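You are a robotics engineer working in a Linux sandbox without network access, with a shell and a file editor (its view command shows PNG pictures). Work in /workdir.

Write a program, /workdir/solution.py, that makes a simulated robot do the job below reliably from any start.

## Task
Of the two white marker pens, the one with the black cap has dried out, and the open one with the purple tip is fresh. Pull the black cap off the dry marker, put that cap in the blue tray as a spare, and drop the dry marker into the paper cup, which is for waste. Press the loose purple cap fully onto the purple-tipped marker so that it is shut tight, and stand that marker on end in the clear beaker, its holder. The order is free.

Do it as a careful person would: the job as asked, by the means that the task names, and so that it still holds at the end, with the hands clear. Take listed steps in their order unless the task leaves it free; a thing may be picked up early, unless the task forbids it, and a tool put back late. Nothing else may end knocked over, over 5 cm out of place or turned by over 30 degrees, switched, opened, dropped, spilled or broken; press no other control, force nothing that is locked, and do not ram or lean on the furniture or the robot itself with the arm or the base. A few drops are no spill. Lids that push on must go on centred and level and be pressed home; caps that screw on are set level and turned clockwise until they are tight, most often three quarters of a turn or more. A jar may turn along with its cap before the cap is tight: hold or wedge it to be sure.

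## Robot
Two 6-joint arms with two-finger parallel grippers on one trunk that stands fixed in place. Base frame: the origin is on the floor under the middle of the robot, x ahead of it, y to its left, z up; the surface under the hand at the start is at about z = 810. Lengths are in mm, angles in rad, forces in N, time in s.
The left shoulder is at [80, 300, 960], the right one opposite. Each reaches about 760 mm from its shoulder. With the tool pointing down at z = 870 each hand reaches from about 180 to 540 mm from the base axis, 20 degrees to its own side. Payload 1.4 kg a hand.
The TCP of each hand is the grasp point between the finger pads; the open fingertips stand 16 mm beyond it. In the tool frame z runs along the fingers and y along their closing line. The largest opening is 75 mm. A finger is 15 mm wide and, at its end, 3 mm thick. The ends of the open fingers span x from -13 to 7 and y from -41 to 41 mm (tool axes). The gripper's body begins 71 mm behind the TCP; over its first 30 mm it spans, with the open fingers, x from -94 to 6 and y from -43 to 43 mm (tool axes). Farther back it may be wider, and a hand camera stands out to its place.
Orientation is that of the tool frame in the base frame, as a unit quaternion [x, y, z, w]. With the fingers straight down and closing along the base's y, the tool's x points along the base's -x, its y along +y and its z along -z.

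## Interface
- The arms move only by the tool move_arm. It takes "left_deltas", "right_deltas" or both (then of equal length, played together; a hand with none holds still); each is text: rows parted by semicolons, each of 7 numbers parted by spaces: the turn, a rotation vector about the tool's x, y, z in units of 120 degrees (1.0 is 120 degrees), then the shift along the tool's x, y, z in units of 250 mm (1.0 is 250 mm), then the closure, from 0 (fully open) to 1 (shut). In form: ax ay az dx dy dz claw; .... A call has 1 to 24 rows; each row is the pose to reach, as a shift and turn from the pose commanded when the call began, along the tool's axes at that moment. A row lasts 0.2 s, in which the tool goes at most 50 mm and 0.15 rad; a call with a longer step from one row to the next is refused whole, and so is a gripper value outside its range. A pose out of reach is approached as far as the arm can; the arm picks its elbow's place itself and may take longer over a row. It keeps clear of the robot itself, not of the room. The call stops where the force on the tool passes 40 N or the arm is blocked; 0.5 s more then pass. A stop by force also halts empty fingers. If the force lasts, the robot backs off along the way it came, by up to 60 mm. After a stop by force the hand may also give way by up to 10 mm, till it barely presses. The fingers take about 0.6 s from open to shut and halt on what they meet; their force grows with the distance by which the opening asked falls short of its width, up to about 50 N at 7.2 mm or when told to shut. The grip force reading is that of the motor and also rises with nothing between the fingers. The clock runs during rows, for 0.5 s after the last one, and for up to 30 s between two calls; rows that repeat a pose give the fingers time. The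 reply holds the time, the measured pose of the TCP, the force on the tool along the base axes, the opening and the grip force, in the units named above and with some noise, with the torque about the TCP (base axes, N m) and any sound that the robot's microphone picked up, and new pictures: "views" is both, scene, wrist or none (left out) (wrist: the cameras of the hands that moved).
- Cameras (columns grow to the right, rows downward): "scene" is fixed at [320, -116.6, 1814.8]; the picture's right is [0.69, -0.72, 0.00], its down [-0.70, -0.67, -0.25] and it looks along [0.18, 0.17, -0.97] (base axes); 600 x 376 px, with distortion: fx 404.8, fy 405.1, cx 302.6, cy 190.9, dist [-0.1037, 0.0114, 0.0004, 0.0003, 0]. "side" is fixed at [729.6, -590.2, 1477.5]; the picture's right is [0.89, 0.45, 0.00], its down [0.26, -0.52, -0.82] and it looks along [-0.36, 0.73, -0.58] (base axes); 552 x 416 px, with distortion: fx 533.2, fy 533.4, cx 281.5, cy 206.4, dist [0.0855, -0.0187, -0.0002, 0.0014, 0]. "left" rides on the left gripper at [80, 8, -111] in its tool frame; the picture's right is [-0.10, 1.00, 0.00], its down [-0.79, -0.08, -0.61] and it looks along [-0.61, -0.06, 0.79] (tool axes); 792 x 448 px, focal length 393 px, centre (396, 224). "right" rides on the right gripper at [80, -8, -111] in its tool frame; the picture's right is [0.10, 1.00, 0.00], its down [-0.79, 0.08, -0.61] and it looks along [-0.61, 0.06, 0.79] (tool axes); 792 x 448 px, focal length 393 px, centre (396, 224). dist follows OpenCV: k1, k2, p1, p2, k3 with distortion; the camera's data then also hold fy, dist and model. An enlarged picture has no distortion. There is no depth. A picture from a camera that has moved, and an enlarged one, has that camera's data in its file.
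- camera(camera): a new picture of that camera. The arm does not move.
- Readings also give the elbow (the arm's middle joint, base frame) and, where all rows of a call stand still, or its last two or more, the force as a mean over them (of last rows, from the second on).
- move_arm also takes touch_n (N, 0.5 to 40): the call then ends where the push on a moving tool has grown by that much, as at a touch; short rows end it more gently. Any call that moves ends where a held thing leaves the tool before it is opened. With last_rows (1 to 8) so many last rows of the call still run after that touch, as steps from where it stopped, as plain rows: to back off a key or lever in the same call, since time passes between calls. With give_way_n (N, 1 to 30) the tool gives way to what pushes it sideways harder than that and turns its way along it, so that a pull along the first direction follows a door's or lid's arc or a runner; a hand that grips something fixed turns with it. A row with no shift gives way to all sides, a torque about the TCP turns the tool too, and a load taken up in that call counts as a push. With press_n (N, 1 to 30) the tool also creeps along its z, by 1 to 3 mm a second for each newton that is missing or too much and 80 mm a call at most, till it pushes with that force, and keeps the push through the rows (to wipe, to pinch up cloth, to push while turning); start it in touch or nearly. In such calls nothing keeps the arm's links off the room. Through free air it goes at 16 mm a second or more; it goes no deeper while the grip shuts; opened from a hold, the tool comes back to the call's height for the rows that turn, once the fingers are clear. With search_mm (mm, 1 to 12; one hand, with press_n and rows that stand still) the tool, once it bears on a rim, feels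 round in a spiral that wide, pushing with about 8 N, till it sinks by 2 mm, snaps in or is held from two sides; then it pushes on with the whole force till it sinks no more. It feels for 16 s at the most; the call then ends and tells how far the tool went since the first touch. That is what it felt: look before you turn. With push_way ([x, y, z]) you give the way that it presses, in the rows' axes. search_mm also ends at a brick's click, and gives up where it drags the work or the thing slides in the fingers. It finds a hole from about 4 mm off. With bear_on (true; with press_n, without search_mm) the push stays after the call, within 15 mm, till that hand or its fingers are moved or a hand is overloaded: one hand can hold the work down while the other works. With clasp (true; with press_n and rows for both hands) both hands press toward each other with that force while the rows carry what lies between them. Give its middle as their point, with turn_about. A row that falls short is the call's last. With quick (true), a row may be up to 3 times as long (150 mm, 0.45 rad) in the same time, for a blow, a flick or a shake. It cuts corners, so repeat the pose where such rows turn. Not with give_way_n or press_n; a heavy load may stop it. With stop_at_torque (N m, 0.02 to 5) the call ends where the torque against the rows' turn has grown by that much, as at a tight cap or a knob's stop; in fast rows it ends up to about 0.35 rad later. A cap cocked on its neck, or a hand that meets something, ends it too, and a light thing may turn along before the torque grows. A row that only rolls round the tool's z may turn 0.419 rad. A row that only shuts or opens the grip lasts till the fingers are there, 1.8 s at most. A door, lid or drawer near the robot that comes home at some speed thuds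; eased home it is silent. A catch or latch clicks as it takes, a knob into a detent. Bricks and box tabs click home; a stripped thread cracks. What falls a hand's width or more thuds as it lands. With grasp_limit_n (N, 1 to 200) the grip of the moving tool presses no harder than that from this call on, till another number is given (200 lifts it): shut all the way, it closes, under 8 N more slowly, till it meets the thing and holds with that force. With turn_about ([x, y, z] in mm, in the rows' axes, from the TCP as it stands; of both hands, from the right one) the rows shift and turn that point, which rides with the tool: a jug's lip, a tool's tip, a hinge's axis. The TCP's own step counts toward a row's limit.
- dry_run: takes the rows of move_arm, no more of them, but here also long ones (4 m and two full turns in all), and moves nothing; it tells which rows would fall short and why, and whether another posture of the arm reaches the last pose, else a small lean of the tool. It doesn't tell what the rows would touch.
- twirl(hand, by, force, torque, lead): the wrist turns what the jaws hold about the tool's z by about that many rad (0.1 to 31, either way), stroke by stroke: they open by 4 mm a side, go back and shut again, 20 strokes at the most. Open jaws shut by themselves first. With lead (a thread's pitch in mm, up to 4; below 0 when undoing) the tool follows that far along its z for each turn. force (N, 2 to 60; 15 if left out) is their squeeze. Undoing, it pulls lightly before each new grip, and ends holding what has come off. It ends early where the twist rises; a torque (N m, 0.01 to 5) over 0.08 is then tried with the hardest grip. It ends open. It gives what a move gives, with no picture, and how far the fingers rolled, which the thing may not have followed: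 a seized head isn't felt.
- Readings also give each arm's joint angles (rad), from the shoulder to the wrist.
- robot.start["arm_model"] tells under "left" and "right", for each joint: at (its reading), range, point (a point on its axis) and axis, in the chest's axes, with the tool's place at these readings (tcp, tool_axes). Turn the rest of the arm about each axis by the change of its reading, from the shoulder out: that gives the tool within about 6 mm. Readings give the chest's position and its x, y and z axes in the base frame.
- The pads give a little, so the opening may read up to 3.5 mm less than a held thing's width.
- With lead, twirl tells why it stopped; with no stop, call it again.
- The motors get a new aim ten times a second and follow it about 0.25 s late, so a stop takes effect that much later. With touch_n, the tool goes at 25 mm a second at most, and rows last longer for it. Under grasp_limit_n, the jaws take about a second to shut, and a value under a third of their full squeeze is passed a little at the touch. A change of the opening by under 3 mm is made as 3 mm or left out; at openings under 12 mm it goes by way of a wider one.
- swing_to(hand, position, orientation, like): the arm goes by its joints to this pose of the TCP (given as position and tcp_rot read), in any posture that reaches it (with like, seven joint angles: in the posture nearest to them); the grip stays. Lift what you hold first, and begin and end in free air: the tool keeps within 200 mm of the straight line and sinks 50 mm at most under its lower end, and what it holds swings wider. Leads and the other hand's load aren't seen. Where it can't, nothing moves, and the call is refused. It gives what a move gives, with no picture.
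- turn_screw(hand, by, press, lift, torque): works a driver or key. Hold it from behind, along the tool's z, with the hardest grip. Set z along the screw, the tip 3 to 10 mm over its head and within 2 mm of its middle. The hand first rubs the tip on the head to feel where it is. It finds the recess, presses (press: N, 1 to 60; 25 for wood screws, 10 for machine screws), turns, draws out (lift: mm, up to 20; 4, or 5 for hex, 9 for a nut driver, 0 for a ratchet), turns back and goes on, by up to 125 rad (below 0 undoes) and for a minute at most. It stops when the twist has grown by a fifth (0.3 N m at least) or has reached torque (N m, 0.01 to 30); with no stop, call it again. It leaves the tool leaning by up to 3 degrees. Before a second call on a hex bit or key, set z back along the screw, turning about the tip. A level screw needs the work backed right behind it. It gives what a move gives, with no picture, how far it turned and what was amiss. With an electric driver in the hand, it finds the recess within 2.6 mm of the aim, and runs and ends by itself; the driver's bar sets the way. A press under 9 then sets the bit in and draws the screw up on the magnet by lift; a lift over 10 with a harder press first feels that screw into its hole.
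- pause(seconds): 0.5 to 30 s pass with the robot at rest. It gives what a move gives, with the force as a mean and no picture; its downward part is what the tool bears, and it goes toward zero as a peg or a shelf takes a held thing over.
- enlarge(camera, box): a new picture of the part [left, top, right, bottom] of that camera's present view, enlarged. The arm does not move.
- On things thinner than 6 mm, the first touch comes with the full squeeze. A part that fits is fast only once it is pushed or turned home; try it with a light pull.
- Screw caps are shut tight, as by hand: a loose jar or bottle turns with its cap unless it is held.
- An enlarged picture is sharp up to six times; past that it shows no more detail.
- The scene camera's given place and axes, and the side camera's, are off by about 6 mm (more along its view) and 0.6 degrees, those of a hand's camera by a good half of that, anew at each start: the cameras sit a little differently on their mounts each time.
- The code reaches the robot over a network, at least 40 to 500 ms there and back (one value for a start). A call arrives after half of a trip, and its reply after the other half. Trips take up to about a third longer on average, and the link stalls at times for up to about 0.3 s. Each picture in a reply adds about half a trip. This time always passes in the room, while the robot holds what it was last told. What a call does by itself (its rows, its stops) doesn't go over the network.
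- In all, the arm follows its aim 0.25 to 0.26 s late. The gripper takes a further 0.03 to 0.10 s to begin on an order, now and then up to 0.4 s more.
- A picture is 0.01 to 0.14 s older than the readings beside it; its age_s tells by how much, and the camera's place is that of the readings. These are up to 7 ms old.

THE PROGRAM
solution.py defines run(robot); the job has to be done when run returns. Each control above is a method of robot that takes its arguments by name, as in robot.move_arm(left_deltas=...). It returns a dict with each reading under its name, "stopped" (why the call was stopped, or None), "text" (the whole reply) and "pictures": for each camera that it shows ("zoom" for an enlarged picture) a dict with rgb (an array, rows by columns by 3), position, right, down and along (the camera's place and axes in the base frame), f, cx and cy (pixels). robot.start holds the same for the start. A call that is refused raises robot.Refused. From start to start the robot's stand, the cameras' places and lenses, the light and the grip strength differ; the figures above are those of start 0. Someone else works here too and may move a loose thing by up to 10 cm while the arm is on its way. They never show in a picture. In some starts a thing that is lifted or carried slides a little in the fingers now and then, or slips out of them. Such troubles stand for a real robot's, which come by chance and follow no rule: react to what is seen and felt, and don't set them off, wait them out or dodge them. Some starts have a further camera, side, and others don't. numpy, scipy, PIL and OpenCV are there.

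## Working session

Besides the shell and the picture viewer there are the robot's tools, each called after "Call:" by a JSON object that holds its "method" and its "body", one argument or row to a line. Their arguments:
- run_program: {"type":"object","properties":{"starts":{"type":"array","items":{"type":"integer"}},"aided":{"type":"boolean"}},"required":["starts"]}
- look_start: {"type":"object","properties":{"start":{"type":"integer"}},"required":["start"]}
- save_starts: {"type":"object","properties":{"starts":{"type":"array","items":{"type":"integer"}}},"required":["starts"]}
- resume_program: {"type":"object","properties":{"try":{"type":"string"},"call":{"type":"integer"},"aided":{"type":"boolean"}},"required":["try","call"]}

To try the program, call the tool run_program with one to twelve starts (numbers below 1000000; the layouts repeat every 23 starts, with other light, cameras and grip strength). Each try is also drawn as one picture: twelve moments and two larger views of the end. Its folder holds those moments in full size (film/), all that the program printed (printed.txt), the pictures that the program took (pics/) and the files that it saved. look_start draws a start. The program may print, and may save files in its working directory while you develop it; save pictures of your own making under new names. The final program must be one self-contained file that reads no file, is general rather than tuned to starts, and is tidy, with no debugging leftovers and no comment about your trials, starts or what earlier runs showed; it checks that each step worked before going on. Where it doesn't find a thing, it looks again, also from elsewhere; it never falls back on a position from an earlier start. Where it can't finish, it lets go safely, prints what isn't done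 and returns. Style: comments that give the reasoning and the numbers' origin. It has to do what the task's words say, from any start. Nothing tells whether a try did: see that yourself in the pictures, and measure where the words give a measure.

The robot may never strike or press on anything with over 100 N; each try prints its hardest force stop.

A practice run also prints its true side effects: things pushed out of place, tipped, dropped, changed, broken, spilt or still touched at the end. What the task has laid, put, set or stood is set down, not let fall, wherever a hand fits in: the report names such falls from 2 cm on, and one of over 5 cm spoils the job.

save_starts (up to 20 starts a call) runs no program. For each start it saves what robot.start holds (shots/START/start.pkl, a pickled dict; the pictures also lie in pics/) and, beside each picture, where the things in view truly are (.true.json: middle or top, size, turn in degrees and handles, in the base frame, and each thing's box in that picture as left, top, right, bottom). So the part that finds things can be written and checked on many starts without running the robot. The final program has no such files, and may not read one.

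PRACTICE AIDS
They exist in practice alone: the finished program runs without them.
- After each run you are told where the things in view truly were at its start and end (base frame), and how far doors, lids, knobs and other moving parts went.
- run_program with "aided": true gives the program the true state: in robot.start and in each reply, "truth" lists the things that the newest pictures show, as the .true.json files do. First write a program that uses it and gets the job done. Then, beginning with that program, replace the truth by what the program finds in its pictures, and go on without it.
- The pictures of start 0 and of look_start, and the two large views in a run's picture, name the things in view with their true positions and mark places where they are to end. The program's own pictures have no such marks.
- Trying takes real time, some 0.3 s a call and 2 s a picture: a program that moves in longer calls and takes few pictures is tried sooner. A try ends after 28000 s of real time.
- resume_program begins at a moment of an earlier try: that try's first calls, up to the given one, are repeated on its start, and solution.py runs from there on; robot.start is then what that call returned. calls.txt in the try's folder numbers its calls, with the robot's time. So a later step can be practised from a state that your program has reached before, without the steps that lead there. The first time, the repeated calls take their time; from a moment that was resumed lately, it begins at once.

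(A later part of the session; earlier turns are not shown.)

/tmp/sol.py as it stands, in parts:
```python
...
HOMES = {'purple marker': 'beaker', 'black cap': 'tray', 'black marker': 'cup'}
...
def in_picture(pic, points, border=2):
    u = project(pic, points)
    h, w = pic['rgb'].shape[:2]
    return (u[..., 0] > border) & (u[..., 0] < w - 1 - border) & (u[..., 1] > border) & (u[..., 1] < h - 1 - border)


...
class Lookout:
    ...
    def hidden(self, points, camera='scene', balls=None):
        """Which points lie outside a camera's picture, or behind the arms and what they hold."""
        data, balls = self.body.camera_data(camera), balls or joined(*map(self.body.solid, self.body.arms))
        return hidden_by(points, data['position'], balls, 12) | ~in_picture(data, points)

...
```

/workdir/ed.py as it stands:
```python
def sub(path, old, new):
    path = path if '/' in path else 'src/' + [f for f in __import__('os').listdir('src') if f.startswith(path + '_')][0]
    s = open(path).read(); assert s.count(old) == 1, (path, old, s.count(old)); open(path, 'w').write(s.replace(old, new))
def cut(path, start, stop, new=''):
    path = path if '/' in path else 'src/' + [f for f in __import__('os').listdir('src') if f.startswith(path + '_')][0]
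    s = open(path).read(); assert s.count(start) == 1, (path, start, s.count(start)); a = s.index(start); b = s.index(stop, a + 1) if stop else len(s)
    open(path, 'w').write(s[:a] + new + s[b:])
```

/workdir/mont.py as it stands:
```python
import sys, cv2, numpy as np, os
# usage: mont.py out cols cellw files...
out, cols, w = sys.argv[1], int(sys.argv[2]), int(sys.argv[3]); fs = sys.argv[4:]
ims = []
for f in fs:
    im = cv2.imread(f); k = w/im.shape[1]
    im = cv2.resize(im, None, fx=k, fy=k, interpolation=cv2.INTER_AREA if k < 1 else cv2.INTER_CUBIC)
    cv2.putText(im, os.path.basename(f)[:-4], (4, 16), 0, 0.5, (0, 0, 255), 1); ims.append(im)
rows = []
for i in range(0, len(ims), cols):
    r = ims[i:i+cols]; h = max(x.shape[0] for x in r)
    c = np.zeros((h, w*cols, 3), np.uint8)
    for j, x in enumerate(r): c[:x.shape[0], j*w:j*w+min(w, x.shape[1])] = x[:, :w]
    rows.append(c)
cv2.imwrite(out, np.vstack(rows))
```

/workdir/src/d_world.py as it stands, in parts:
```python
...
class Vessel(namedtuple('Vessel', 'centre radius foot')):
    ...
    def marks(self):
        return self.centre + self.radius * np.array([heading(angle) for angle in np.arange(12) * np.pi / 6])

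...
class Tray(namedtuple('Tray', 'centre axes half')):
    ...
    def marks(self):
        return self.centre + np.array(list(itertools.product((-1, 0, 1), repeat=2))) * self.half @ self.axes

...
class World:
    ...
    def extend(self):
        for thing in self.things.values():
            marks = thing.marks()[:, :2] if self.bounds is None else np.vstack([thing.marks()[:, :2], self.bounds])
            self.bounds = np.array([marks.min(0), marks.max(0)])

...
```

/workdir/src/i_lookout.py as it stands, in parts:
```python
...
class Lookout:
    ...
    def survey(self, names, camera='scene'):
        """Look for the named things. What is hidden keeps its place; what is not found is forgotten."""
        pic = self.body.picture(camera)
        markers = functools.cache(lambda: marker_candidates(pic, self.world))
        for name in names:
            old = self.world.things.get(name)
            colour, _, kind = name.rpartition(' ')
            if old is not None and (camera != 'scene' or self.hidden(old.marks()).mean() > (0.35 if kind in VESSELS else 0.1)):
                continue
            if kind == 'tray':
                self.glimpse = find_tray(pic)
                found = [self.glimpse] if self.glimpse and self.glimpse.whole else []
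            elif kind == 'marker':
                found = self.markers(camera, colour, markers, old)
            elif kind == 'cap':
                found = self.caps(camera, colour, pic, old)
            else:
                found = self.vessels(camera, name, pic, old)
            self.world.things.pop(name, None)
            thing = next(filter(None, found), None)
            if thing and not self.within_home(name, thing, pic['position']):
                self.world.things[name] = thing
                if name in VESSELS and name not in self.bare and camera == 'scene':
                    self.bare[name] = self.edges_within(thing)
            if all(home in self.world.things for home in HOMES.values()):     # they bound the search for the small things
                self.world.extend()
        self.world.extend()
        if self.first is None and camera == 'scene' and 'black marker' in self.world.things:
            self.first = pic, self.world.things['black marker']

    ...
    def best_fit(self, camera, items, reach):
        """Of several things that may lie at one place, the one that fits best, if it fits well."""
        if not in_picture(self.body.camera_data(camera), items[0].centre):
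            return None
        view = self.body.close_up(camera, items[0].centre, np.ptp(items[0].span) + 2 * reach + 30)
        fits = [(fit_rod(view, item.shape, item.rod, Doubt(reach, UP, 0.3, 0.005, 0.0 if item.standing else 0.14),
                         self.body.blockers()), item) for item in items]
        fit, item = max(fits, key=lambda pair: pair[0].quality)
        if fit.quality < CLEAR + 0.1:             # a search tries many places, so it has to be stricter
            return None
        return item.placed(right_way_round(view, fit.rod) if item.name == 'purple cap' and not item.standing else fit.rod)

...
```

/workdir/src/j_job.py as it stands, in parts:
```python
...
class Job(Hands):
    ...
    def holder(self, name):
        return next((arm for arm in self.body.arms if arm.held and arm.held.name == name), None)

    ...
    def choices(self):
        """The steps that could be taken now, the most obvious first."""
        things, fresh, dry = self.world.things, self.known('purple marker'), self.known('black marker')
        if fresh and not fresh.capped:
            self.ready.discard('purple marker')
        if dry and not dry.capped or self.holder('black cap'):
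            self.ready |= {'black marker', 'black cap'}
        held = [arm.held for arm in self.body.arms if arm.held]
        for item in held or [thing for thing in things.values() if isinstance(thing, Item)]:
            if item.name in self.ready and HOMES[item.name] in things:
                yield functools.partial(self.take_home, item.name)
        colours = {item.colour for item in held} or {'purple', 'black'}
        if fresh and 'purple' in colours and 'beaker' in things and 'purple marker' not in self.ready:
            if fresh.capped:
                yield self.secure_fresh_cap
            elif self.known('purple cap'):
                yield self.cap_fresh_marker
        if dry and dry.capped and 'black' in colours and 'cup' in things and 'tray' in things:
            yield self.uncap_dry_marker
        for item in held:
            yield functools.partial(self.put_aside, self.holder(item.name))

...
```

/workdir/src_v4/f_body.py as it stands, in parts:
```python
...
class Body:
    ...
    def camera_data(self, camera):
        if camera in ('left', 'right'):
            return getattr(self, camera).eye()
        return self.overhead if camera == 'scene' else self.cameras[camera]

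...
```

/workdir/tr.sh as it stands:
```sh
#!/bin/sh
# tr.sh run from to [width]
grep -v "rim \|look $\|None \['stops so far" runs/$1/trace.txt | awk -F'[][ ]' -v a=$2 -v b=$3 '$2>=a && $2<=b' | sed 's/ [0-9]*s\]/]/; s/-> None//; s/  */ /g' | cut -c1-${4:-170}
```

```bash
cd /workdir && ./tr.sh 036_start20 46 125 260 | head -90; ls runs/036_start20 | head -20; ls runs/036_start20 | wc -l; cat dev/dbg.py
```

```text
[46] solve n=41 rms 0.74 max 2.1 [-0.4 0.4 -0.4 0.8 -0.5 -1.4 2.6 4.1 0.3] [ 0.5 0. 0.7 -3.5 -1.3 -0.7 -11. -0.2 6.1] fit#36
[46] solve n=43 rms 0.75 max 2.4 [-0.5 0.3 -0.4 0.8 -0.5 -1.4 2.5 4.5 0.2] [ 0.7 -0. 0.7 -3.4 -1.3 -0.5 -10.7 -1. 5.7] fit#36
[48] travel right T[ 169.3 -508.8 975. ] z[ 0.09 -0.15 -0.98] x[-0.49 0.85 -0.17] off 4.7
[48] stand_by left
[48] stand_by right
[51] find_tray position:[ 384.41 128.9 1833.48] right:[-1. -0.06 0.01] down:[-0.06 0.98 -0.19] along:[ 0.01 -0.19 -0.98] f:450.60 cx:302.60 cy:190.90 fy:450.90 dist:[-0.1 0.01 0. 0. 0. ] model:radial age_s:0.05 rgb:.. 
[61] find_tray position:[ 662.9 954.4 1609.2] right:[-0.95 0.3 0. ] down:[ 0.15 0.49 -0.86] along:[-0.26 -0.82 -0.52] f:552.00 cx:281.50 cy:206.40 fy:552.20 dist:[ 0.09 -0.02 -0. 0. 0. ] model:radial age_s:0.03 rgb:.. -> [507. 327. 880.] [33. 90.] 
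[68] peer [540. 420. 810.]
[68] plan_vantage left .. [1: [-0. -0. -1.] .. [-0. -0. -1.]] 480 -> T[ 327. 489.4 1115. ] z[ 0.73 -0.31 -0.61] x[ 0.48 -0.42 0.77] 
[70] travel left T[ 327. 489.4 1115. ] z[ 0.73 -0.31 -0.61] x[ 0.48 -0.42 0.77] off 2.3
[71] find_tray position:[ 277.6 483.79 1238.03] right:[-0.55 -0.81 -0.22] down:[-0.78 0.59 -0.22] along:[ 0.31 0.06 -0.95] f:392.70 cx:396.00 cy:224.00 age_s:0.04 rgb:.. -> [506. 432. 880.] [130. 87.] 
[77] travel left T[182.5 512.4 975. ] z[ 0.09 0.15 -0.98] x[-0.49 -0.85 -0.17] off 1.9
[77] peer [380. 420. 810.]
[77] plan_vantage left .. [1: [-0. -0. -1.] .. [-0. -0. -1.]] 480 -> T[ 228.5 395.4 1076.7] z[ 0.38 0.18 -0.91] x[-0.86 0.43 -0.28] 
[78] travel left T[ 228.5 395.4 1076.7] z[ 0.38 0.18 -0.91] x[-0.86 0.43 -0.28] off 1.5
[81] travel left T[182.5 512.4 975. ] z[ 0.09 0.15 -0.98] x[-0.49 -0.85 -0.17] off 3.2
[81] peer [540. 140. 810.]
[81] plan_vantage left .. [1: [-0. -0. -1.] .. [-0. -0. -1.]] 480 -> T[ 378.1 185.9 1079.3] z[ 0.39 -0.11 -0.91] x[-0.88 0.25 -0.41] 
[83] travel left T[ 378.1 185.9 1079.3] z[ 0.39 -0.11 -0.91] x[-0.88 0.25 -0.41] off 2.1
[89] travel left T[182.5 512.4 975. ] z[ 0.09 0.15 -0.98] x[-0.49 -0.85 -0.17] off 3.0
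[89] peer [380. 140. 810.]
[89] plan_vantage left .. [1: [-0. -0. -1.] .. [-0. -0. -1.]] 480 -> T[ 291.9 190.7 1043.7] z[ 0.25 -0.19 -0.95] x[-0.92 0.28 -0.29] 
[91] travel left T[ 291.9 190.7 1043.7] z[ 0.25 -0.19 -0.95] x[-0.92 0.28 -0.29] off 2.7
[96] travel left T[182.5 512.4 975. ] z[ 0.09 0.15 -0.98] x[-0.49 -0.85 -0.17] off 2.9
[96] /look cup:[568. 109. 922.] beaker:[ 509. -170. 940.] purple marker:purple marker [ 448.3 -120.5 819. ] [ 0. -1. 0.] purple cap:purple cap [408.5 68.5 810. ] [0. 0. 1.] tray:[506. 432. 880.] [130. 87.] black marker:black marker [421.9 127.2 819. ] [-0. -1.
[96] plan_grasps black marker [421.9 127.2 819. ] [-0. -1. -0.] [1: left .. left] [2: -76 .. -20] -> [27: grasp(left turn 180 lean 0 s -76 o 42) .. grasp(left turn 180 lean 20 s -76 o 32)] 
[96] plan_insertion left black marker [-76. 0. 8.] [-1. 0. 0.] cup 
[96] plan_insertion left black marker [-76. 0. 22.5] [-0.98 0. 0.17] cup 
[96] plan_insertion left black marker [-20.9 0. 12.8] [-0.98 0. 0.17] cup 
[96] plan_insertion left black marker [-76. 0. 8.] [-1. 0. 0.] cup 
[96] plan_insertion left black marker [20.9 0. 12.6] [ 0.98 -0. 0.17] cup 
[96] plan_insertion left black marker [20. 0. 8.] [ 1. -0. 0.] cup 
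[96] plan_insertion left black marker [-76. 0. 22.5] [-0.98 0. 0.17] cup 
[96] plan_insertion left black marker [-20.9 0. 12.8] [-0.98 0. 0.17] cup 
[96] plan_insertion left black marker [20.9 0. 12.6] [ 0.98 -0. 0.17] cup 
[96] plan_insertion left black marker [-73.6 0. -4. ] [-0.98 0. -0.17] cup 
[96] plan_insertion left black marker [20. 0. 8.] [ 1. -0. 0.] cup 
[96] plan_insertion left black marker [-20. 0. 8.] [-1. 0. 0.] cup 
[96] plan_insertion left black marker [-20.7 0. 17.6] [-0.94 0. 0.34] cup 
[96] plan_insertion left black marker [18.5 0. 5.9] [ 0.98 -0. -0.17] cup 
[96] plan_insertion left black marker [20.8 0. 17.3] [0.94 0. 0.34] cup 
[96] plan_insertion left black marker [ 69.5 0. -15.2] [ 0.94 0. -0.34] cup 
[96] plan_insertion left black marker [-73.6 0. -4. ] [-0.98 0. -0.17] cup 
[96] plan_insertion left black marker [73.7 0. -3.9] [ 0.98 -0. -0.17] cup 
[96] plan_insertion left black marker [-20. 0. 8.] [-1. 0. 0.] cup 
[96] plan_insertion left black marker [-20.7 0. 17.6] [-0.94 0. 0.34] cup 
[96] plan_insertion left black marker [18.5 0. 5.9] [ 0.98 -0. -0.17] cup 
[96] plan_insertion left black marker [20.8 0. 17.3] [0.94 0. 0.34] cup 
[96] plan_insertion left black marker [ 69.5 0. -15.2] [ 0.94 0. -0.34] cup 
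[96] plan_insertion left black marker [73.7 0. -3.9] [ 0.98 -0. -0.17] cup 
[96] plan_insertion left black marker [-73.3 0. 36.7] [-0.94 0. 0.34] cup -> [9: T[ 567.3 118.4 1056. ] z[ 0.07 -0.94 -0.34] x[ 0.03 -0.34 0.94] .. T[567.3 118.4 968. ] z[ 0.07 -0.94 -0.34] x[ 0.03 -0.34 0.94]] 
[96] pick black marker [421.9 127.2 819. ] [-0. -1. -0.] grasp(left turn 180 lean 20 s -76 o 42)
[96] stand_by right
[98] travel left T[422. 208.6 878.4] z[-0. -0.34 -0.94] x[ 0. 0.94 -0.34] off 1.8
[102] sight left black marker [421.9 127.2 819. ] [-0. -1. -0.] !! the black marker is no longer where it was
[103] /pick !! the black marker is no longer where it was
[103] PRINT Setback: the black marker is no longer where it was
[103] recover 
[104] stand_by left
[106] travel left T[182.5 512.4 975. ] z[ 0.09 0.15 -0.98] x[-0.49 -0.85 -0.17] off 1.0
[106] stand_by right
[115] occupied tray scene -> False 
[115] peer [506. 431.5 880. ]
[115] plan_vantage left .. [1: [-0. -0. -1.] .. [-0. -0. -1.]] 480 -> T[ 353.3 428.4 1060.3] z[ 0.41 -0.01 -0.91] x[-0.91 -0.11 -0.41] 
[116] travel left T[ 353.3 428.4 1060.3] z[ 0.41 -0.01 -0.91] x[-0.91 -0.11 -0.41] off 4.6
[119] occupied tray left -> False 
[120] travel left T[182.5 512.4 975. ] z[ 0.09 0.15 -0.98] x[-0.49 -0.85 -0.17] off 1.6
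[123] /look tray:[506. 432. 880.] [130. 87.] cup:[568. 109. 922.] beaker:[ 509. -170. 940.] black marker:black marker+ [418.3 127.6 819. ] [-0. -1. 0.] purple marker:purple marker [ 448.3 -121.3 819. ] [ 0. -1. -0.] purple cap:purple cap [408.4 68.5 810. ] [0.
[123] plan_grasps black marker+ [418.3 127.6 819. ] [-0. -1. 0.] [1: left .. left] [2: -76 .. 28] -> [20: grasp(left turn 180 lean 0 s -76 o 42) .. grasp(left turn 180 lean 20 s -76 o 32)] 
[123] plan_insertion left black marker+ [-76. 0. 8.] [-1. 0. -0.] cup 
[123] plan_insertion left black marker+ [-76. 0. 22.5] [-0.98 0. 0.17] cup 
[123] plan_insertion left black marker+ [-76. 0. 8.] [-1. 0. -0.] cup 
[123] plan_insertion left black marker+ [-76. 0. 22.5] [-0.98 0. 0.17] cup 
[123] plan_insertion left black marker+ [-73.6 0. -4. ] [-0.98 0. -0.17] cup 
[123] plan_insertion left black marker+ [-73.6 0. -4. ] [-0.98 0. -0.17] cup 
[123] plan_insertion left black marker+ [ 69.5 0. -15.2] [ 0.94 0. -0.34] cup 
[123] plan_insertion left black marker+ [73.7 0. -3.8] [ 0.98 -0. -0.17] cup 
[123] plan_insertion left black marker+ [ 69.5 0. -15.2] [ 0.94 0. -0.34] cup 
[123] plan_insertion left black marker+ [73.7 0. -3.8] [ 0.98 -0. -0.17] cup 
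[123] plan_insertion left black marker+ [-69.4 0. -15.6] [-0.94 0. -0.34] cup 
[123] plan_insertion left black marker+ [24.4 0. 1.2] [-0.94 0. 0.34] cup 
[123] plan_insertion left black marker+ [22. -0. -1.9] [-0.87 0. 0.5 ] cup 
[123] plan_insertion left black marker+ [-73.3 0. 36.8] [-0.94 0. 0.34] cup -> [10: T[ 567.3 118.4 1071.5] z[ 0.07 -0.94 -0.34] x[ 0.03 -0.34 0.94] .. T[567.3 118.4 972.5] z[ 0.07 -0.94 -0.34] x[ 0.03 -0.34 0.94]] 
[123] pick black marker+ [418.3 127.6 819. ] [-0. -1. 0.] grasp(left turn 180 lean 20 s -76 o 42)
[123] stand_by right
calls.txt
film
film.png
fit000.png
fit001.png
fit002.png
fit003.png
fit004.png
fit005.png
fit006.png
fit007.png
fit008.png
fit009.png
fit010.png
fit011.png
fit012.png
fit013.png
fit014.png
fit015.png
fit016.png
151
import pickle
np.set_printoptions(precision=2, suppress=True, linewidth=170)
SHOTS = []
_fit, _keep, _LAST = fit_rod, Outline.keep, {}
def _keep2(self, mask): _keep(self, mask); _LAST['o'] = self
Outline.keep = _keep2
def fit_rod(view, shape, guess, doubt, blockers=None):
    _LAST['o'] = None
    fit = _fit(view, shape, guess, doubt, blockers); size = 320
    if getattr(fit_rod, 'loud', 0): log('      fit', fit.quality, fit.rod)
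    if not hasattr(view, 'drawn'):
        view.drawn = cv2.resize(np.clip(view.rgb, 0, 255).astype(np.uint8), (size, size), interpolation=cv2.INTER_AREA); view.n = len(SHOTS); view.k = 0; SHOTS.append(1)
    im = view.drawn; k = size / view.rgb.shape[0]; c = [(0, 255, 0), (255, 0, 0), (0, 160, 255), (255, 200, 0)][view.k % 4]
    if _LAST['o'] is not None:
        for u in view.pixels(_LAST['o'].points(fit.rod)):
            cv2.circle(im, tuple((((u + .5) * k - .5) * 16).astype(int).tolist()), 8, c, -1, cv2.LINE_AA, 4)
    cv2.putText(im, '%.2f' % fit.quality, (2 + 45 * view.k, size - 6), 0, .5, c, 1); view.k += 1
    cv2.imwrite('fit%03d.png' % view.n, im[:, :, ::-1])
    return fit
def prepare(robot):
    pics = robot.start.setdefault('pictures', {})
    for c in ('scene', 'left', 'right'):
        if c not in pics: pics[c] = robot.camera(camera=c)['pictures'][c]

import time, builtins
TRACE = open('trace.txt', 'w'); CALLS = [0]; T0 = time.time(); TRUTH = {}
def log(*a): builtins.print('[%d %.0fs]' % (CALLS[0], time.time() - T0), *a, file=TRACE, flush=True)
def print(*a): builtins.print('[%d]' % CALLS[0], *a); log('PRINT', *a)
_call = Body.call
def _call2(self, control, **kw):
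    CALLS[0] += 1
    r = _call(self, control, **kw)
    for a in self.arms:
        if a.name + '_contact_force' in r: a.load = np.array(r[a.name + '_contact_force'])
    odd = [l for l in r['text'].split('\n') if not l.startswith(('left', 'right', 'clock', 'chest', 'stops so far')) and l.strip() and 'picture' not in l]
    if control == 'move_arm' and (odd or r['stopped']): log('  TEXT', r['stopped'], odd)
    if r.get('truth'): TRUTH['t'] = r['truth']
    return r
Body.call = _call2
def brief(x):
    if isinstance(x, Arm): return x.name
    if isinstance(x, Item): return '%s%s %s %s' % (x.name, '+' if x.capped and x.barrel else '', x.rod.point.round(1), x.rod.axis.round(2))
    if isinstance(x, Grasp): return 'grasp(%s turn %.0f lean %.0f s %.0f o %d)' % (x.arm.name, np.degrees(x.turn), np.degrees(x.lean), x.spot, x.opening)
    if isinstance(x, Vessel): return str(x.centre.round(1))
    if isinstance(x, Tray): return '%s %s' % (x.centre.round(), x.half.round())
    if isinstance(x, np.ndarray): return ('T%s z%s x%s' % (x[:3, 3].round(1), x[:3, 2].round(2), x[:3, 0].round(2))) if x.shape == (4, 4) else str(x.round(2)) if x.size < 7 else '..'
    if isinstance(x, float): return '%.2f' % x
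    if isinstance(x, (str, int, bool, np.bool_, type(None))): return str(x)
    if isinstance(x, dict): return ' '.join('%s:%s' % (brief(k), brief(v)) for k, v in x.items())
    if isinstance(x, list) and x: return '[%d: %s .. %s]' % (len(x), brief(x[0]), brief(x[-1]))
    return ''
DEPTH = [0]
def traced(owner, name, after=None):
    f = owner[name] if isinstance(owner, dict) else getattr(owner, name)
    def g(*a, **k):
        pad = '  ' * DEPTH[0]; head = name + ' ' + ' '.join(filter(None, map(brief, a)))
        if isinstance(a[0], Job): log(pad + head); head = '/' + name
        DEPTH[0] += 1
        try: r = f(*a, **k)
        except Setback as e: log(pad + head, '!!', e); raise
        finally: DEPTH[0] -= 1
        if head[0] != '/' or after: log(pad + head, '->', brief(r), after(*a) if after else '')
        return r
    if isinstance(owner, dict): owner[name] = g
    else: setattr(owner, name, g)
for n in ('pick', 'deliver', 'put_aside', 'shut', 'uncap', 'take_barrel', 'stand_by', 'confirm', 'hand_over', 'untangle', 'bring_together', 'relocate', 'recover', 'peer'): traced(Job, n)
traced(Job, 'locate_held', lambda j, a: brief(a.held) + ' fit#%d' % (len(SHOTS) - 1))
traced(globals(), 'find_tray'); traced(Lookout, 'tray_unmoved'); traced(Lookout, 'edges_within'); traced(Lookout, 'occupied')
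Job.ROUNDS = 24
traced(Job, 'look', lambda j: brief(j.world.things) + ' fit#%d' % len(SHOTS))
for n in ('plan_grasps', 'plan_insertion', 'plan_laying', 'plan_meeting', 'plan_vantage'): traced(globals(), n)
traced(Body, 'travel', lambda b, a, T, *_: 'off %.1f' % apart(a.pose, T)[0])
traced(Body, 'lower', lambda b, a, d: '%s lag %s F %s' % (a.pose[:3, 3], (a.pose - a.command)[:3, 3], a.load[:3]))
traced(Body, 'grip', lambda b, a, o: '%s %s' % (a.gap, a.pose[:3, 3]))
traced(Lookout, 'sight', lambda *a: 'fit#%d' % (len(SHOTS) - 1))
traced(Coupling, 'measure', lambda c: 'gap %.1f aside %s angle %.1f fit#%d' % (*c.misfit(), np.degrees(angle_between(c.pen.carried().rod.axis, c.cap.carried().rod.axis)), len(SHOTS) - 1))
traced(Coupling, 'drive', lambda c, *a: 'aside %s ang %.1f F %s %s' % (c.misfit()[1].round(1), np.degrees(angle_between(c.pen.carried().rod.axis, c.cap.carried().rod.axis)), c.pen.load[:3], c.cap.load[:3]))
for n in ('enter', 'holds', 'pull'): traced(Coupling, n)
_rim = fit_rim
def fit_rim(pic, guess, radius):
    r = _rim(pic, guess, radius); log('      rim', radius, r[0], 'clarity %.2f warmth %.2f' % r[1:]); return r
_solve = Calibration.solve
def _solve2(self):
    _solve(self); m = np.linalg.norm(self.misses(self.unknowns), axis=1)
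    log('   solve n=%d rms %.2f max %.1f' % (len(m), np.sqrt(np.mean(m ** 2)), m.max()), *[np.r_[np.degrees(a.chain.offsets), a.chain.shift].round(1) for a in self.body.arms], 'fit#%d' % len(SHOTS))
Calibration.solve = _solve2
traced(Job, 'calibrate')
_route = Body.route
def _route2(self, arm, goal):
    r = _route(self, arm, goal)
    if arm.held:
        c = np.array([arm.carried(T).centre for T in [arm.command] + r]); log('      route n %d from %s to %s xmin %.0f zmax %.0f' % (len(r), c[0].round(), c[-1].round(), c[:, 0].min(), c[:, 2].max()))
    return r
Body.route = _route2
```

```bash
cd /workdir && python mont.py v/m.png 5 300 $(for i in $(seq 36 55); do printf "runs/036_start20/fit%03d.png " $i; done)
```

```text
(no output)
```

View /workdir/v/m.png

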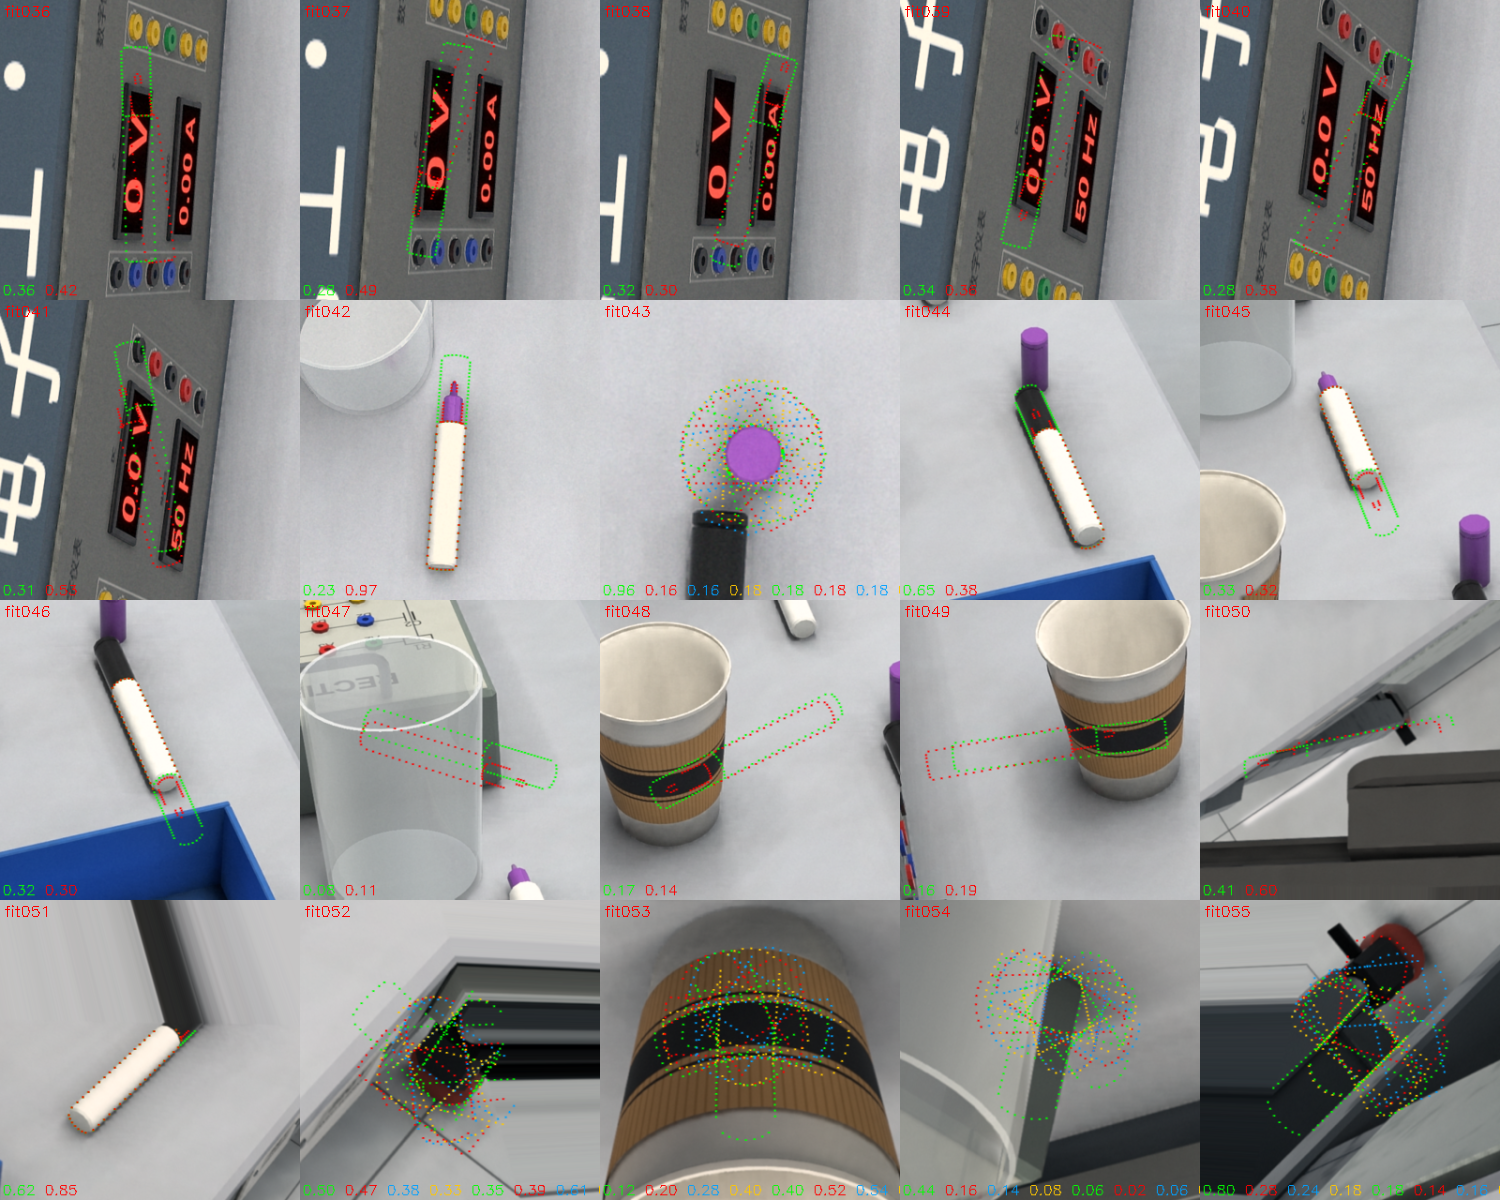

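```bash
cd /workdir && cp -r src src_v5 && python - <<'EOF'
from ed import *
sub('i', """            if all(home in self.world.things for home in HOMES.values()):     # they bound the search for the small things
                self.world.extend()
        self.world.extend()
""", """            self.world.extend()                   # the containers come first and bound the search for the small things
""")
sub('i', """        \"\"\"Of several things that may lie at one place, the one that fits best, if it fits well.\"\"\"
        if not in_picture(self.body.camera_data(camera), items[0].centre):
            return None
""", """        \"\"\"Of several things that may lie at one place, the one that fits best, if it shows whole and fits well.\"\"\"
        if any(self.hidden(item.marks(), camera).mean() > 0.1 for item in items):
            return None
""")
sub('j', """        if dry and not dry.capped or self.holder('black cap'):
            self.ready |= {'black marker', 'black cap'}
""", """        if dry and dry.capped:
            self.ready -= {'black marker', 'black cap'}
        elif dry or self.holder('black cap'):
            self.ready |= {'black marker', 'black cap'}
""")
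EOF
cat src/e_arm.py src/f_body.py
```

```text
# ---------------------------------------------------------------- the arms

class Chain:
    """Closed-form kinematics of one arm, with the link sizes of its arm_model.

    Joints: base yaw, shoulder, elbow and wrist pitch in one upright plane, wrist yaw, roll.
    """

    def __init__(self, model, chest):
        base, shoulder, _, elbow, pitch, yaw, roll = np.array(model['point']) + chest
        axes = np.array(model['tool_axes'])
        tool = frame(axes[2], axes[0])
        centre = roll + tool[:, 2] * ((yaw - roll) @ tool[:, 2])      # where yaw and roll axes cross
        self.foot = np.array([base[0], base[1], shoulder[2]])
        self.offset = np.linalg.norm(shoulder - self.foot)
        self.upper, self.fore = np.linalg.norm(elbow - shoulder), np.linalg.norm(pitch - elbow)
        self.kink = angle_between(elbow - shoulder, pitch - elbow) - model['at'][3]
        self.link = np.linalg.norm(centre - pitch)
        self.tool = tool.T @ (np.array(model['tcp']) + chest - centre)
        limits = np.array(model['range'])[[0, 1, 3, 4, 5, 6]]
        limits[0] = -1.7, 1.7
        limits[2, 0] = 0.1 - self.kink            # stay on the bent side of the stretched elbow
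        limits[4] -= np.pi / 2
        self.low, self.high = limits.T
        self.offsets = np.zeros(6)                # the true joint angles less those that the motors read
        self.shift = np.zeros(3)                  # the foot's true place less the given one

    def joints(self, T, stretch=1.06):
        """Joint angles for a pose, None if it is out of reach; the ranges are not checked."""
        x, z = T[:3, 0], T[:3, 2]
        w = T[:3, 3] - T[:3, :3] @ self.tool - self.foot
        base = math.atan2(w[1], w[0])
        c, s = math.cos(base), math.sin(base)
        pitch = math.atan2(z[0] * c + z[1] * s, z[2]) % (2 * math.pi)
        yaw = math.asin(max(-1.0, min(1.0, z[1] * c - z[0] * s)))
        r = math.hypot(w[0], w[1]) - self.offset - self.link * math.sin(pitch)
        h = w[2] - self.link * math.cos(pitch)
        cosine = (r * r + h * h - self.upper ** 2 - self.fore ** 2) / (2 * self.upper * self.fore)
        if abs(cosine) >= stretch:                # a few mm beyond still count as stretched: the model is no more exact
            return None
        cosine = max(-1.0, min(1.0, cosine))
        bend = math.acos(cosine)
        shoulder = math.atan2(r, h) - math.atan2(self.fore * math.sin(bend), self.upper + self.fore * cosine)
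        n = np.array([math.cos(pitch) * c, math.cos(pitch) * s, -math.sin(pitch)])
        roll = math.atan2(-T[:3, 1] @ n, x @ n)
        return np.array([base, shoulder, bend - self.kink, pitch - shoulder - bend + self.kink, yaw, roll])

    def margin(self, T):
        """How far the joint that is nearest to an end of its range is from it."""
        return self.slack(self.joints(T))

    def slack(self, q):
        return -1.0 if q is None else min((q - self.offsets - self.low).min(), (self.high - q + self.offsets).min())

    def turned(self, T, change):
        """Where the tool goes from T if the joints turn by change."""
        q = self.joints(T, np.inf)
        return self.tool_at(q + change) @ inverse(self.tool_at(q)) @ T

    def true(self, T):
        return self.turned(shifted(T, self.shift), self.offsets)

    def as_read(self, T):
        return shifted(self.turned(T, -self.offsets), -self.shift)

    def tool_at(self, q):
        return self.links(q)[0]

    def links(self, q):
        """The tool's pose, and a point on each joint's axis with that axis."""
        out, side = heading(q[0]), heading(q[0] + math.pi / 2)

        def tilted(angle):
            return math.sin(angle) * out + math.cos(angle) * UP

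        pitch = q[1] + q[2] + q[3]
        shoulder = self.foot + self.offset * out
        elbow = shoulder + self.upper * tilted(q[1])
        wrist = elbow + self.fore * tilted(q[1] + q[2] + self.kink)
        centre = wrist + self.link * tilted(pitch)
        n = tilted(pitch + math.pi / 2)
        z = math.cos(q[4]) * tilted(pitch) + math.sin(q[4]) * side
        m = math.cos(q[4]) * side - math.sin(q[4]) * tilted(pitch)
        c, s = math.cos(q[5]), math.sin(q[5])
        R = np.column_stack([c * n + s * m, c * m - s * n, z])
        return (pose(R, centre + R @ self.tool), np.array([self.foot, shoulder, elbow, wrist, centre, centre]),
                np.array([UP, side, side, side, -n, z]))

    def jacobian(self, q, point):
        _, origins, axes = self.links(q)
        return np.vstack([np.cross(axes, point - origins).T, axes.T])


def finger_points(gap):
    """Points on both fingers (tool frame): wedges that widen from the tip, as pictures of the hand show."""
    points = []
    for z, left, thick in ((16, -6, 3), (8, -14, 4), (0, -22, 5), (-10, -31, 7), (-20, -41, 10),
                           (-30, -50, 15), (-40, -66, 21), (-50, -99, 28), (-62, -99, 28)):
        for x in np.linspace(left, 7, int((7 - left) / 12) + 2):
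            for y in (gap / 2 + thick, gap / 2 + 1)[:1 + (thick > 6)]:
                points += [(x, y, z), (x, -y, z)]
    return np.array(points)


def housing_balls(camera_y):
    """Balls (x, y, z, radius; tool frame) that cover the gripper's body, the wrist and the camera."""
    balls = [(x, y, -78, 13) for x in np.linspace(-85, -3, 6) for y in np.linspace(-33, 33, 5)]
    balls += [(-82, 0, -96, 20), (-44, 0, -105, 33), (-44, 0, -135, 33), (-44, 0, -172, 45)]
    balls += [(x, camera_y, -121, 8) for x in range(-10, 75, 12)] + [(88, camera_y, -119, 18)]
    return np.array(balls, float)


# The pose as it is sent to the robot, and the share of each joint's friction (-1 to 1) that this makes up for.
Aim = namedtuple('Aim', 'pose drag')


class Arm:
    """One arm: its pose and the pose last commanded, both corrected for the joints' offsets, and what it holds."""

    OPEN = 75.0
    # Joint stiffness in N mm/rad, from how the force reading grows with the lag behind the command.
    STIFFNESS = np.array([80.0, 80.0, 80.0, 10.0, 10.0, 10.0]) * 1000
    # The lead in rad that each joint needs before it moves: a little less than its lag in moves to and fro.
    FRICTION = np.array([2.8, 11.5, 7.0, 5.5, 6.0, 4.5]) / 1000

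    def __init__(self, name, start):
        self.name = name
        self.side = 1.0 if name == 'left' else -1.0
        self.chain = Chain(start['arm_model'][name], np.array(start['chest position']))
        self.housing = housing_balls(8 * self.side)
        self.read(start)
        self.first = self.command = self.pose
        self.aim = Aim(self.reading, np.zeros(6))
        self.opening = self.OPEN                  # asked for; 0 is a full squeeze
        self.held = None                          # an Item in the tool frame
        self.camera = start['pictures'][name]
        self.mount = inverse(self.pose) @ camera_pose(self.camera)
        self.fingers = {}

    def read(self, reply):
        if self.name + '_position' in reply:
            self.reading = pose(Rotation.from_quat(reply[self.name + '_tcp_rot']).as_matrix(), reply[self.name + '_position'])
            self.pose = self.chain.true(self.reading)
            self.gap = reply[self.name + '_finger_gap']
            self.readings = reply[self.name + '_joint angles']

    def adjust(self, offsets, shift, mount):
        chain, aim = self.chain, self.chain.as_read(self.command)
        chain.foot, chain.shift, chain.offsets, self.mount = chain.foot + shift - chain.shift, shift, offsets, mount
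        self.pose, self.command = chain.true(self.reading), chain.true(aim)

    def angles(self, T):
        q = self.chain.joints(T)
        if q is None:
            raise Setback(f'the {self.name} arm is overstretched')
        return q

    def aims(self, poses):
        """What to send so that the tool follows the poses: each joint leads by its friction in the way that it turns."""
        aims = [self.aim]
        angles = [self.chain.joints(T, np.inf) for T in [self.command, *poses]]
        for T, change in zip(poses, np.diff(angles, axis=0)):
            drag = np.clip(aims[-1].drag + change / 0.002, -1, 1)
            aims.append(Aim(self.chain.as_read(self.chain.turned(T, drag * self.FRICTION)), drag))
        return aims[1:]

    def rows(self, aims):
        lines = []
        for aim in aims:
            step = inverse(self.aim.pose) @ aim.pose
            row = np.r_[rotvec(step[:3, :3]) / deg(120), step[:3, 3] / 250, 1 - self.opening / self.OPEN]
            lines.append(' '.join(f'{v:.6f}' for v in row))
        return ';'.join(lines)

    def finger_points(self, gap=None):
        gap = round(self.gap if gap is None else gap)
        if gap not in self.fingers:
            self.fingers[gap] = finger_points(gap)
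        return self.fingers[gap]

    def balls(self, T, gap=None):
        """Centres and radii of balls that cover the fingers (these come first), the hand and the arm."""
        fingers = self.finger_points(gap)
        centres = apply(T, np.vstack([fingers, self.housing[:, :3]]))
        radii = np.r_[np.zeros(len(fingers)), self.housing[:, 3]]
        q = self.chain.joints(T)
        if q is not None:
            shoulder, elbow, wrist = self.chain.links(q)[1][1:4]
            centres = np.vstack([centres, np.linspace(wrist, elbow, 6), np.linspace(elbow, shoulder, 6)[1:3]])
            radii = np.r_[radii, np.full(8, 45.0)]
        return centres, radii

    def carried(self, T=None):
        """The held thing in the base frame."""
        return self.held.placed(self.held.rod.moved(self.pose if T is None else T))

    def believe(self, rod):
        """Take the held thing to lie at rod (base frame)."""
        self.held = self.held.placed(rod.moved(inverse(self.pose)))

    def eye(self, T=None):
        """The hand camera's data with the hand at T."""
        return mounted(self.camera, (self.pose if T is None else T) @ self.mount)

    def strained(self, q, point, force):
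        """The joint aims under which the soft joints, staying at q, push with force at point."""
        return q + self.chain.jacobian(q, point)[:3].T @ force / self.STIFFNESS


# ---------------------------------------------------------------- moving and looking

PLAY = 14.0                       # opening beyond a thing's width that frees it


class Body:
    """The robot's controls in terms of poses, with routes that keep clear of the world."""

    def __init__(self, robot, world):
        self.robot, self.world = robot, world
        self.left, self.right = self.arms = Arm('left', robot.start), Arm('right', robot.start)
        self.cameras = robot.start['pictures']
        self.gains = {camera: white_balance(pic['rgb']) for camera, pic in self.cameras.items()}
        self.overhead = self.cameras['scene']
        self.random = np.random.default_rng(0)
        self.heard = ''                           # the latest sound
        self.misses = Counter()                   # how often each kind of grasp has failed
        self.room = 50.0                          # kept while travelling: the arm's lag, and its error until calibrated

    def other(self, arm):
        return self.right if arm is self.left else self.left

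    def call(self, control, **arguments):
        try:
            reply = getattr(self.robot, control)(**arguments)
        except self.robot.Refused as refusal:
            raise Setback(f'{control} was refused: {refusal}') from refusal
        for arm in self.arms:
            arm.read(reply)
        self.heard = next((line for line in reply['text'].split('\n') if line.startswith('heard')), self.heard)
        return reply

    def resync(self, arm):
        """Rows count from the commanded pose, which a halt leaves uncertain; swing_to sets it outright."""
        arm.command, arm.aim = arm.pose, Aim(arm.reading, np.zeros(6))
        with contextlib.suppress(Setback):
            self.call('swing_to', hand=arm.name, position=arm.reading[:3, 3].tolist(), like=arm.readings,
                      orientation=Rotation.from_matrix(arm.reading[:3, :3]).as_quat().tolist())

    def camera_data(self, camera):
        if camera in ('left', 'right'):
            return getattr(self, camera).eye()
        return self.overhead if camera == 'scene' else self.cameras[camera]

    def developed(self, camera, pic):
        """A picture with its colours balanced and its camera's place corrected."""
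        return {**mounted(pic, camera_pose(self.camera_data(camera))), 'rgb': pic['rgb'] * self.gains[camera]}

    def picture(self, camera):
        return self.developed(camera, self.call('camera', camera=camera)['pictures'][camera])

    def enlarged(self, camera, centre, size):
        """An enlarged picture that holds a square of the given size round a place."""
        data = self.camera_data(camera)
        height, width = data['rgb'].shape[:2]
        right, down, _ = frame(centre - data['position'], data['right']).T
        u = project(data, [centre + (a * right + b * down) * size / 2 for a in (-1, 1) for b in (-1, 1)])
        half = max(np.ptp(u[:, 0]) / width, np.ptp(u[:, 1]) / height, 1 / 6) * np.array([width, height]) / 2
        low, high = np.maximum(u.mean(0) - half, 0), np.minimum(u.mean(0) + half, [width, height])
        if (high - low).min() < 20 or (centre - data['position']) @ data['along'] < 20:
            raise Setback(f'the {camera} camera does not see the place')
        return self.developed(camera, self.call('enlarge', camera=camera, box=[int(v) for v in (*low, *high)])['pictures']['zoom'])

    def close_up(self, camera, centre, size):
        return View(self.enlarged(camera, centre, size), centre, size)

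    def blockers(self):
        return joined(*(arm.balls(arm.pose) for arm in self.arms))

    def play(self, paths):
        """Lead one arm or both through equally long lists of poses."""
        for first in range(0, len(next(iter(paths.values()))), 24):
            parts = {arm: path[first:first + 24] for arm, path in paths.items()}
            aims = {arm: arm.aims(part) for arm, part in parts.items()}
            reply = self.call('move_arm', **{arm.name + '_deltas': arm.rows(aims[arm]) for arm in parts})
            for arm, part in parts.items():
                arm.command, arm.aim = part[-1], aims[arm][-1]
            if reply['stopped'] or 'out of reach' in reply['text']:
                for arm in parts:
                    self.resync(arm)
                if reply['stopped'] or any(apart(arm.pose, part[-1])[0] > 20 for arm, part in parts.items()):
                    self.check_grips()
                    raise Halted(f"a move ended early: {reply['stopped'] or 'out of reach'}")

    def glide(self, goals, step=25.0, rest=0):
        """Move the commands of one arm or both in straight lines, by step at most in each row."""
        sizes = [apart(arm.command, goal) for arm, goal in goals.items()]
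        count = int(max(max(distance / step, 250 * angle / step) for distance, angle in sizes)) + 1
        self.play({arm: [between(arm.command, goal, min((k + 1) / count, 1)) for k in range(count + rest)]
                   for arm, goal in goals.items()})

    def shift(self, arm, shift, step=25.0):
        self.glide({arm: shifted(arm.command, shift)}, step)

    def corrected(self, arm, goal, gain=1.0):
        """The command changed by the way from the measured pose to goal, so that it keeps its lead."""
        turn = rot(gain * rotvec(goal[:3, :3] @ arm.pose[:3, :3].T))
        return pose(turn @ arm.command[:3, :3], arm.command[:3, 3] + gain * (goal[:3, 3] - arm.pose[:3, 3]))

    def settle(self, goals, tolerance=1.5):
        """Take up sag and friction until the readings show the goals; only for hands that touch nothing."""
        for _ in range(6):
            off = {arm: self.corrected(arm, goal, 0.7) for arm, goal in goals.items()
                   if np.hypot(*np.multiply(apart(arm.pose, goal), (1, 50))) > tolerance}
            if not off:
                return
            if any(apart(command, goals[arm])[0] > 30 for arm, command in off.items()):
                raise Setback('a hand is held back by something')
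            self.glide(off, rest=1)

    def reach(self, goals, step=15.0, tolerance=1.5):
        """A short straight move to where the readings show the goals."""
        self.glide({arm: self.corrected(arm, goal) for arm, goal in goals.items()}, step)
        self.settle(goals, tolerance)

    def lower(self, arm, distance):
        """Go down by up to distance, till the hand stops following; the push is then about 3 N."""
        floor, stalled = arm.pose[2, 3] - distance, 0
        for _ in range(int(distance / 3) + 4):
            before = arm.pose[2, 3]
            if before < floor + 1 or stalled == 2:
                break
            self.glide({arm: shifted(arm.command, -3 * UP)}, rest=1)
            # Friction can hold the joints back for one step, but hardly for two.
            stalled = stalled + 1 if before - arm.pose[2, 3] < 1.5 else 0

    def grip(self, arm, opening):
        arm.opening = opening
        self.play({arm: [arm.command] * 3})

    def seize(self, arm, held):
        """Shut the fingers on a thing (tool frame), and open them again if their gap shows that they have missed it."""
        opening = arm.opening
        self.grip(arm, 0)
        if not held.width - 5 < arm.gap < held.width + 3:         # the pads give by up to 3.5 mm
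            self.grip(arm, opening)
            raise Setback(f'the fingers missed the {held.name}')
        arm.held = held

    def release(self, arm):
        self.grip(arm, max(arm.opening, (arm.held.width if arm.held else 2 * RADIUS) + PLAY))
        arm.held = None

    def check_grips(self):
        """Notice things that have slipped out: the fingers read 16 to 18 mm on a barrel or cap."""
        lost = [arm for arm in self.arms if arm.held and arm.gap < 11]
        names = ' and the '.join(arm.held.name for arm in lost)
        for arm in lost:
            arm.held = None
        if lost:
            raise Setback(f'the {names} slipped out of the fingers')

    def solid(self, arm, T=None, held=None):
        """Balls that cover an arm and what it holds."""
        T, held = arm.pose if T is None else T, held or arm.held
        if held:
            return joined(arm.balls(T, held.width), held.placed(held.rod.moved(T)).balls())
        return arm.balls(T, max(arm.gap, arm.opening))

    def route(self, arm, goal):
        """Poses that lead to goal by straight stretches in joint space, round whatever is in the way."""
        chain, partner = arm.chain, self.solid(self.other(arm))
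        start, end = arm.angles(arm.command), arm.angles(goal)

        def room(T):
            balls = self.solid(arm, T)
            return min(self.world.clearance(balls), separation(balls, partner))

        def length(a, b):
            # Rows stay well under their limits of 50 mm and 0.15 rad.
            distance, angle = apart(chain.tool_at(a), chain.tool_at(b))
            return max(distance / 28, angle / 0.09, np.abs(a - b).max() / 0.06)

        def stretch(a, b):
            return [chain.tool_at(q) for q in np.linspace(a, b, int(length(a, b)) + 2)[1:]]

        # Near its ends a route need not be roomier than they are.
        ends = [(T, room(T) - 2) for T in (arm.command, goal)]
        if room(goal) < 1:
            raise Setback(f'no room for the {arm.name} arm where it is wanted')

        def free(T):
            return room(T) >= min(self.room, *(least + 0.15 * apart(T, near)[0] for near, least in ends))

        def risk(corners):
            """How far a held thing gets towards the desk's edge or above the things, where a fall would be worse."""
            if not arm.held or self.world.bounds is None:
                return 0.0
            x, _, z = np.transpose([arm.carried(chain.tool_at(q)).centre for a, b in zip(corners, corners[1:]) for q in np.linspace(a, b, 4)])
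            return max(min(x[0], x[-1], self.world.bounds[0, 0] + 20) - x.min(), 0) + max(z.max() - max(z[0], z[-1]), 0) / 3

        tries = [[start, end]]
        for spread in np.geomspace(0.04, 0.5, 400):
            shares = np.sort(self.random.uniform(0, 1, self.random.integers(1, 3)))
            vias = [start + t * (end - start) + self.random.normal(0, spread, 6) - [0, spread / 2, 0, 0, 0, 0] for t in shares]
            if all(chain.slack(q) > 0.05 for q in vias):
                tries.append([start, *vias, end])
        for corners in sorted(tries, key=lambda c: sum(np.abs(a - b).sum() for a, b in zip(c, c[1:])) + risk(c) / 25):
            if all(free(chain.tool_at(q)) for q in corners[1:-1]):
                stretches = [stretch(a, b) for a, b in zip(corners, corners[1:])]
                if all(free(T) for poses in stretches for T in poses):
                    return [T for poses in stretches for T in poses + poses[-1:]]
        raise Setback(f'no free way for the {arm.name} arm')

    def travel(self, arm, goal, tolerance=3.0):
        self.play({arm: self.route(arm, goal)})
        self.settle({arm: goal}, tolerance)
        self.check_grips()
```

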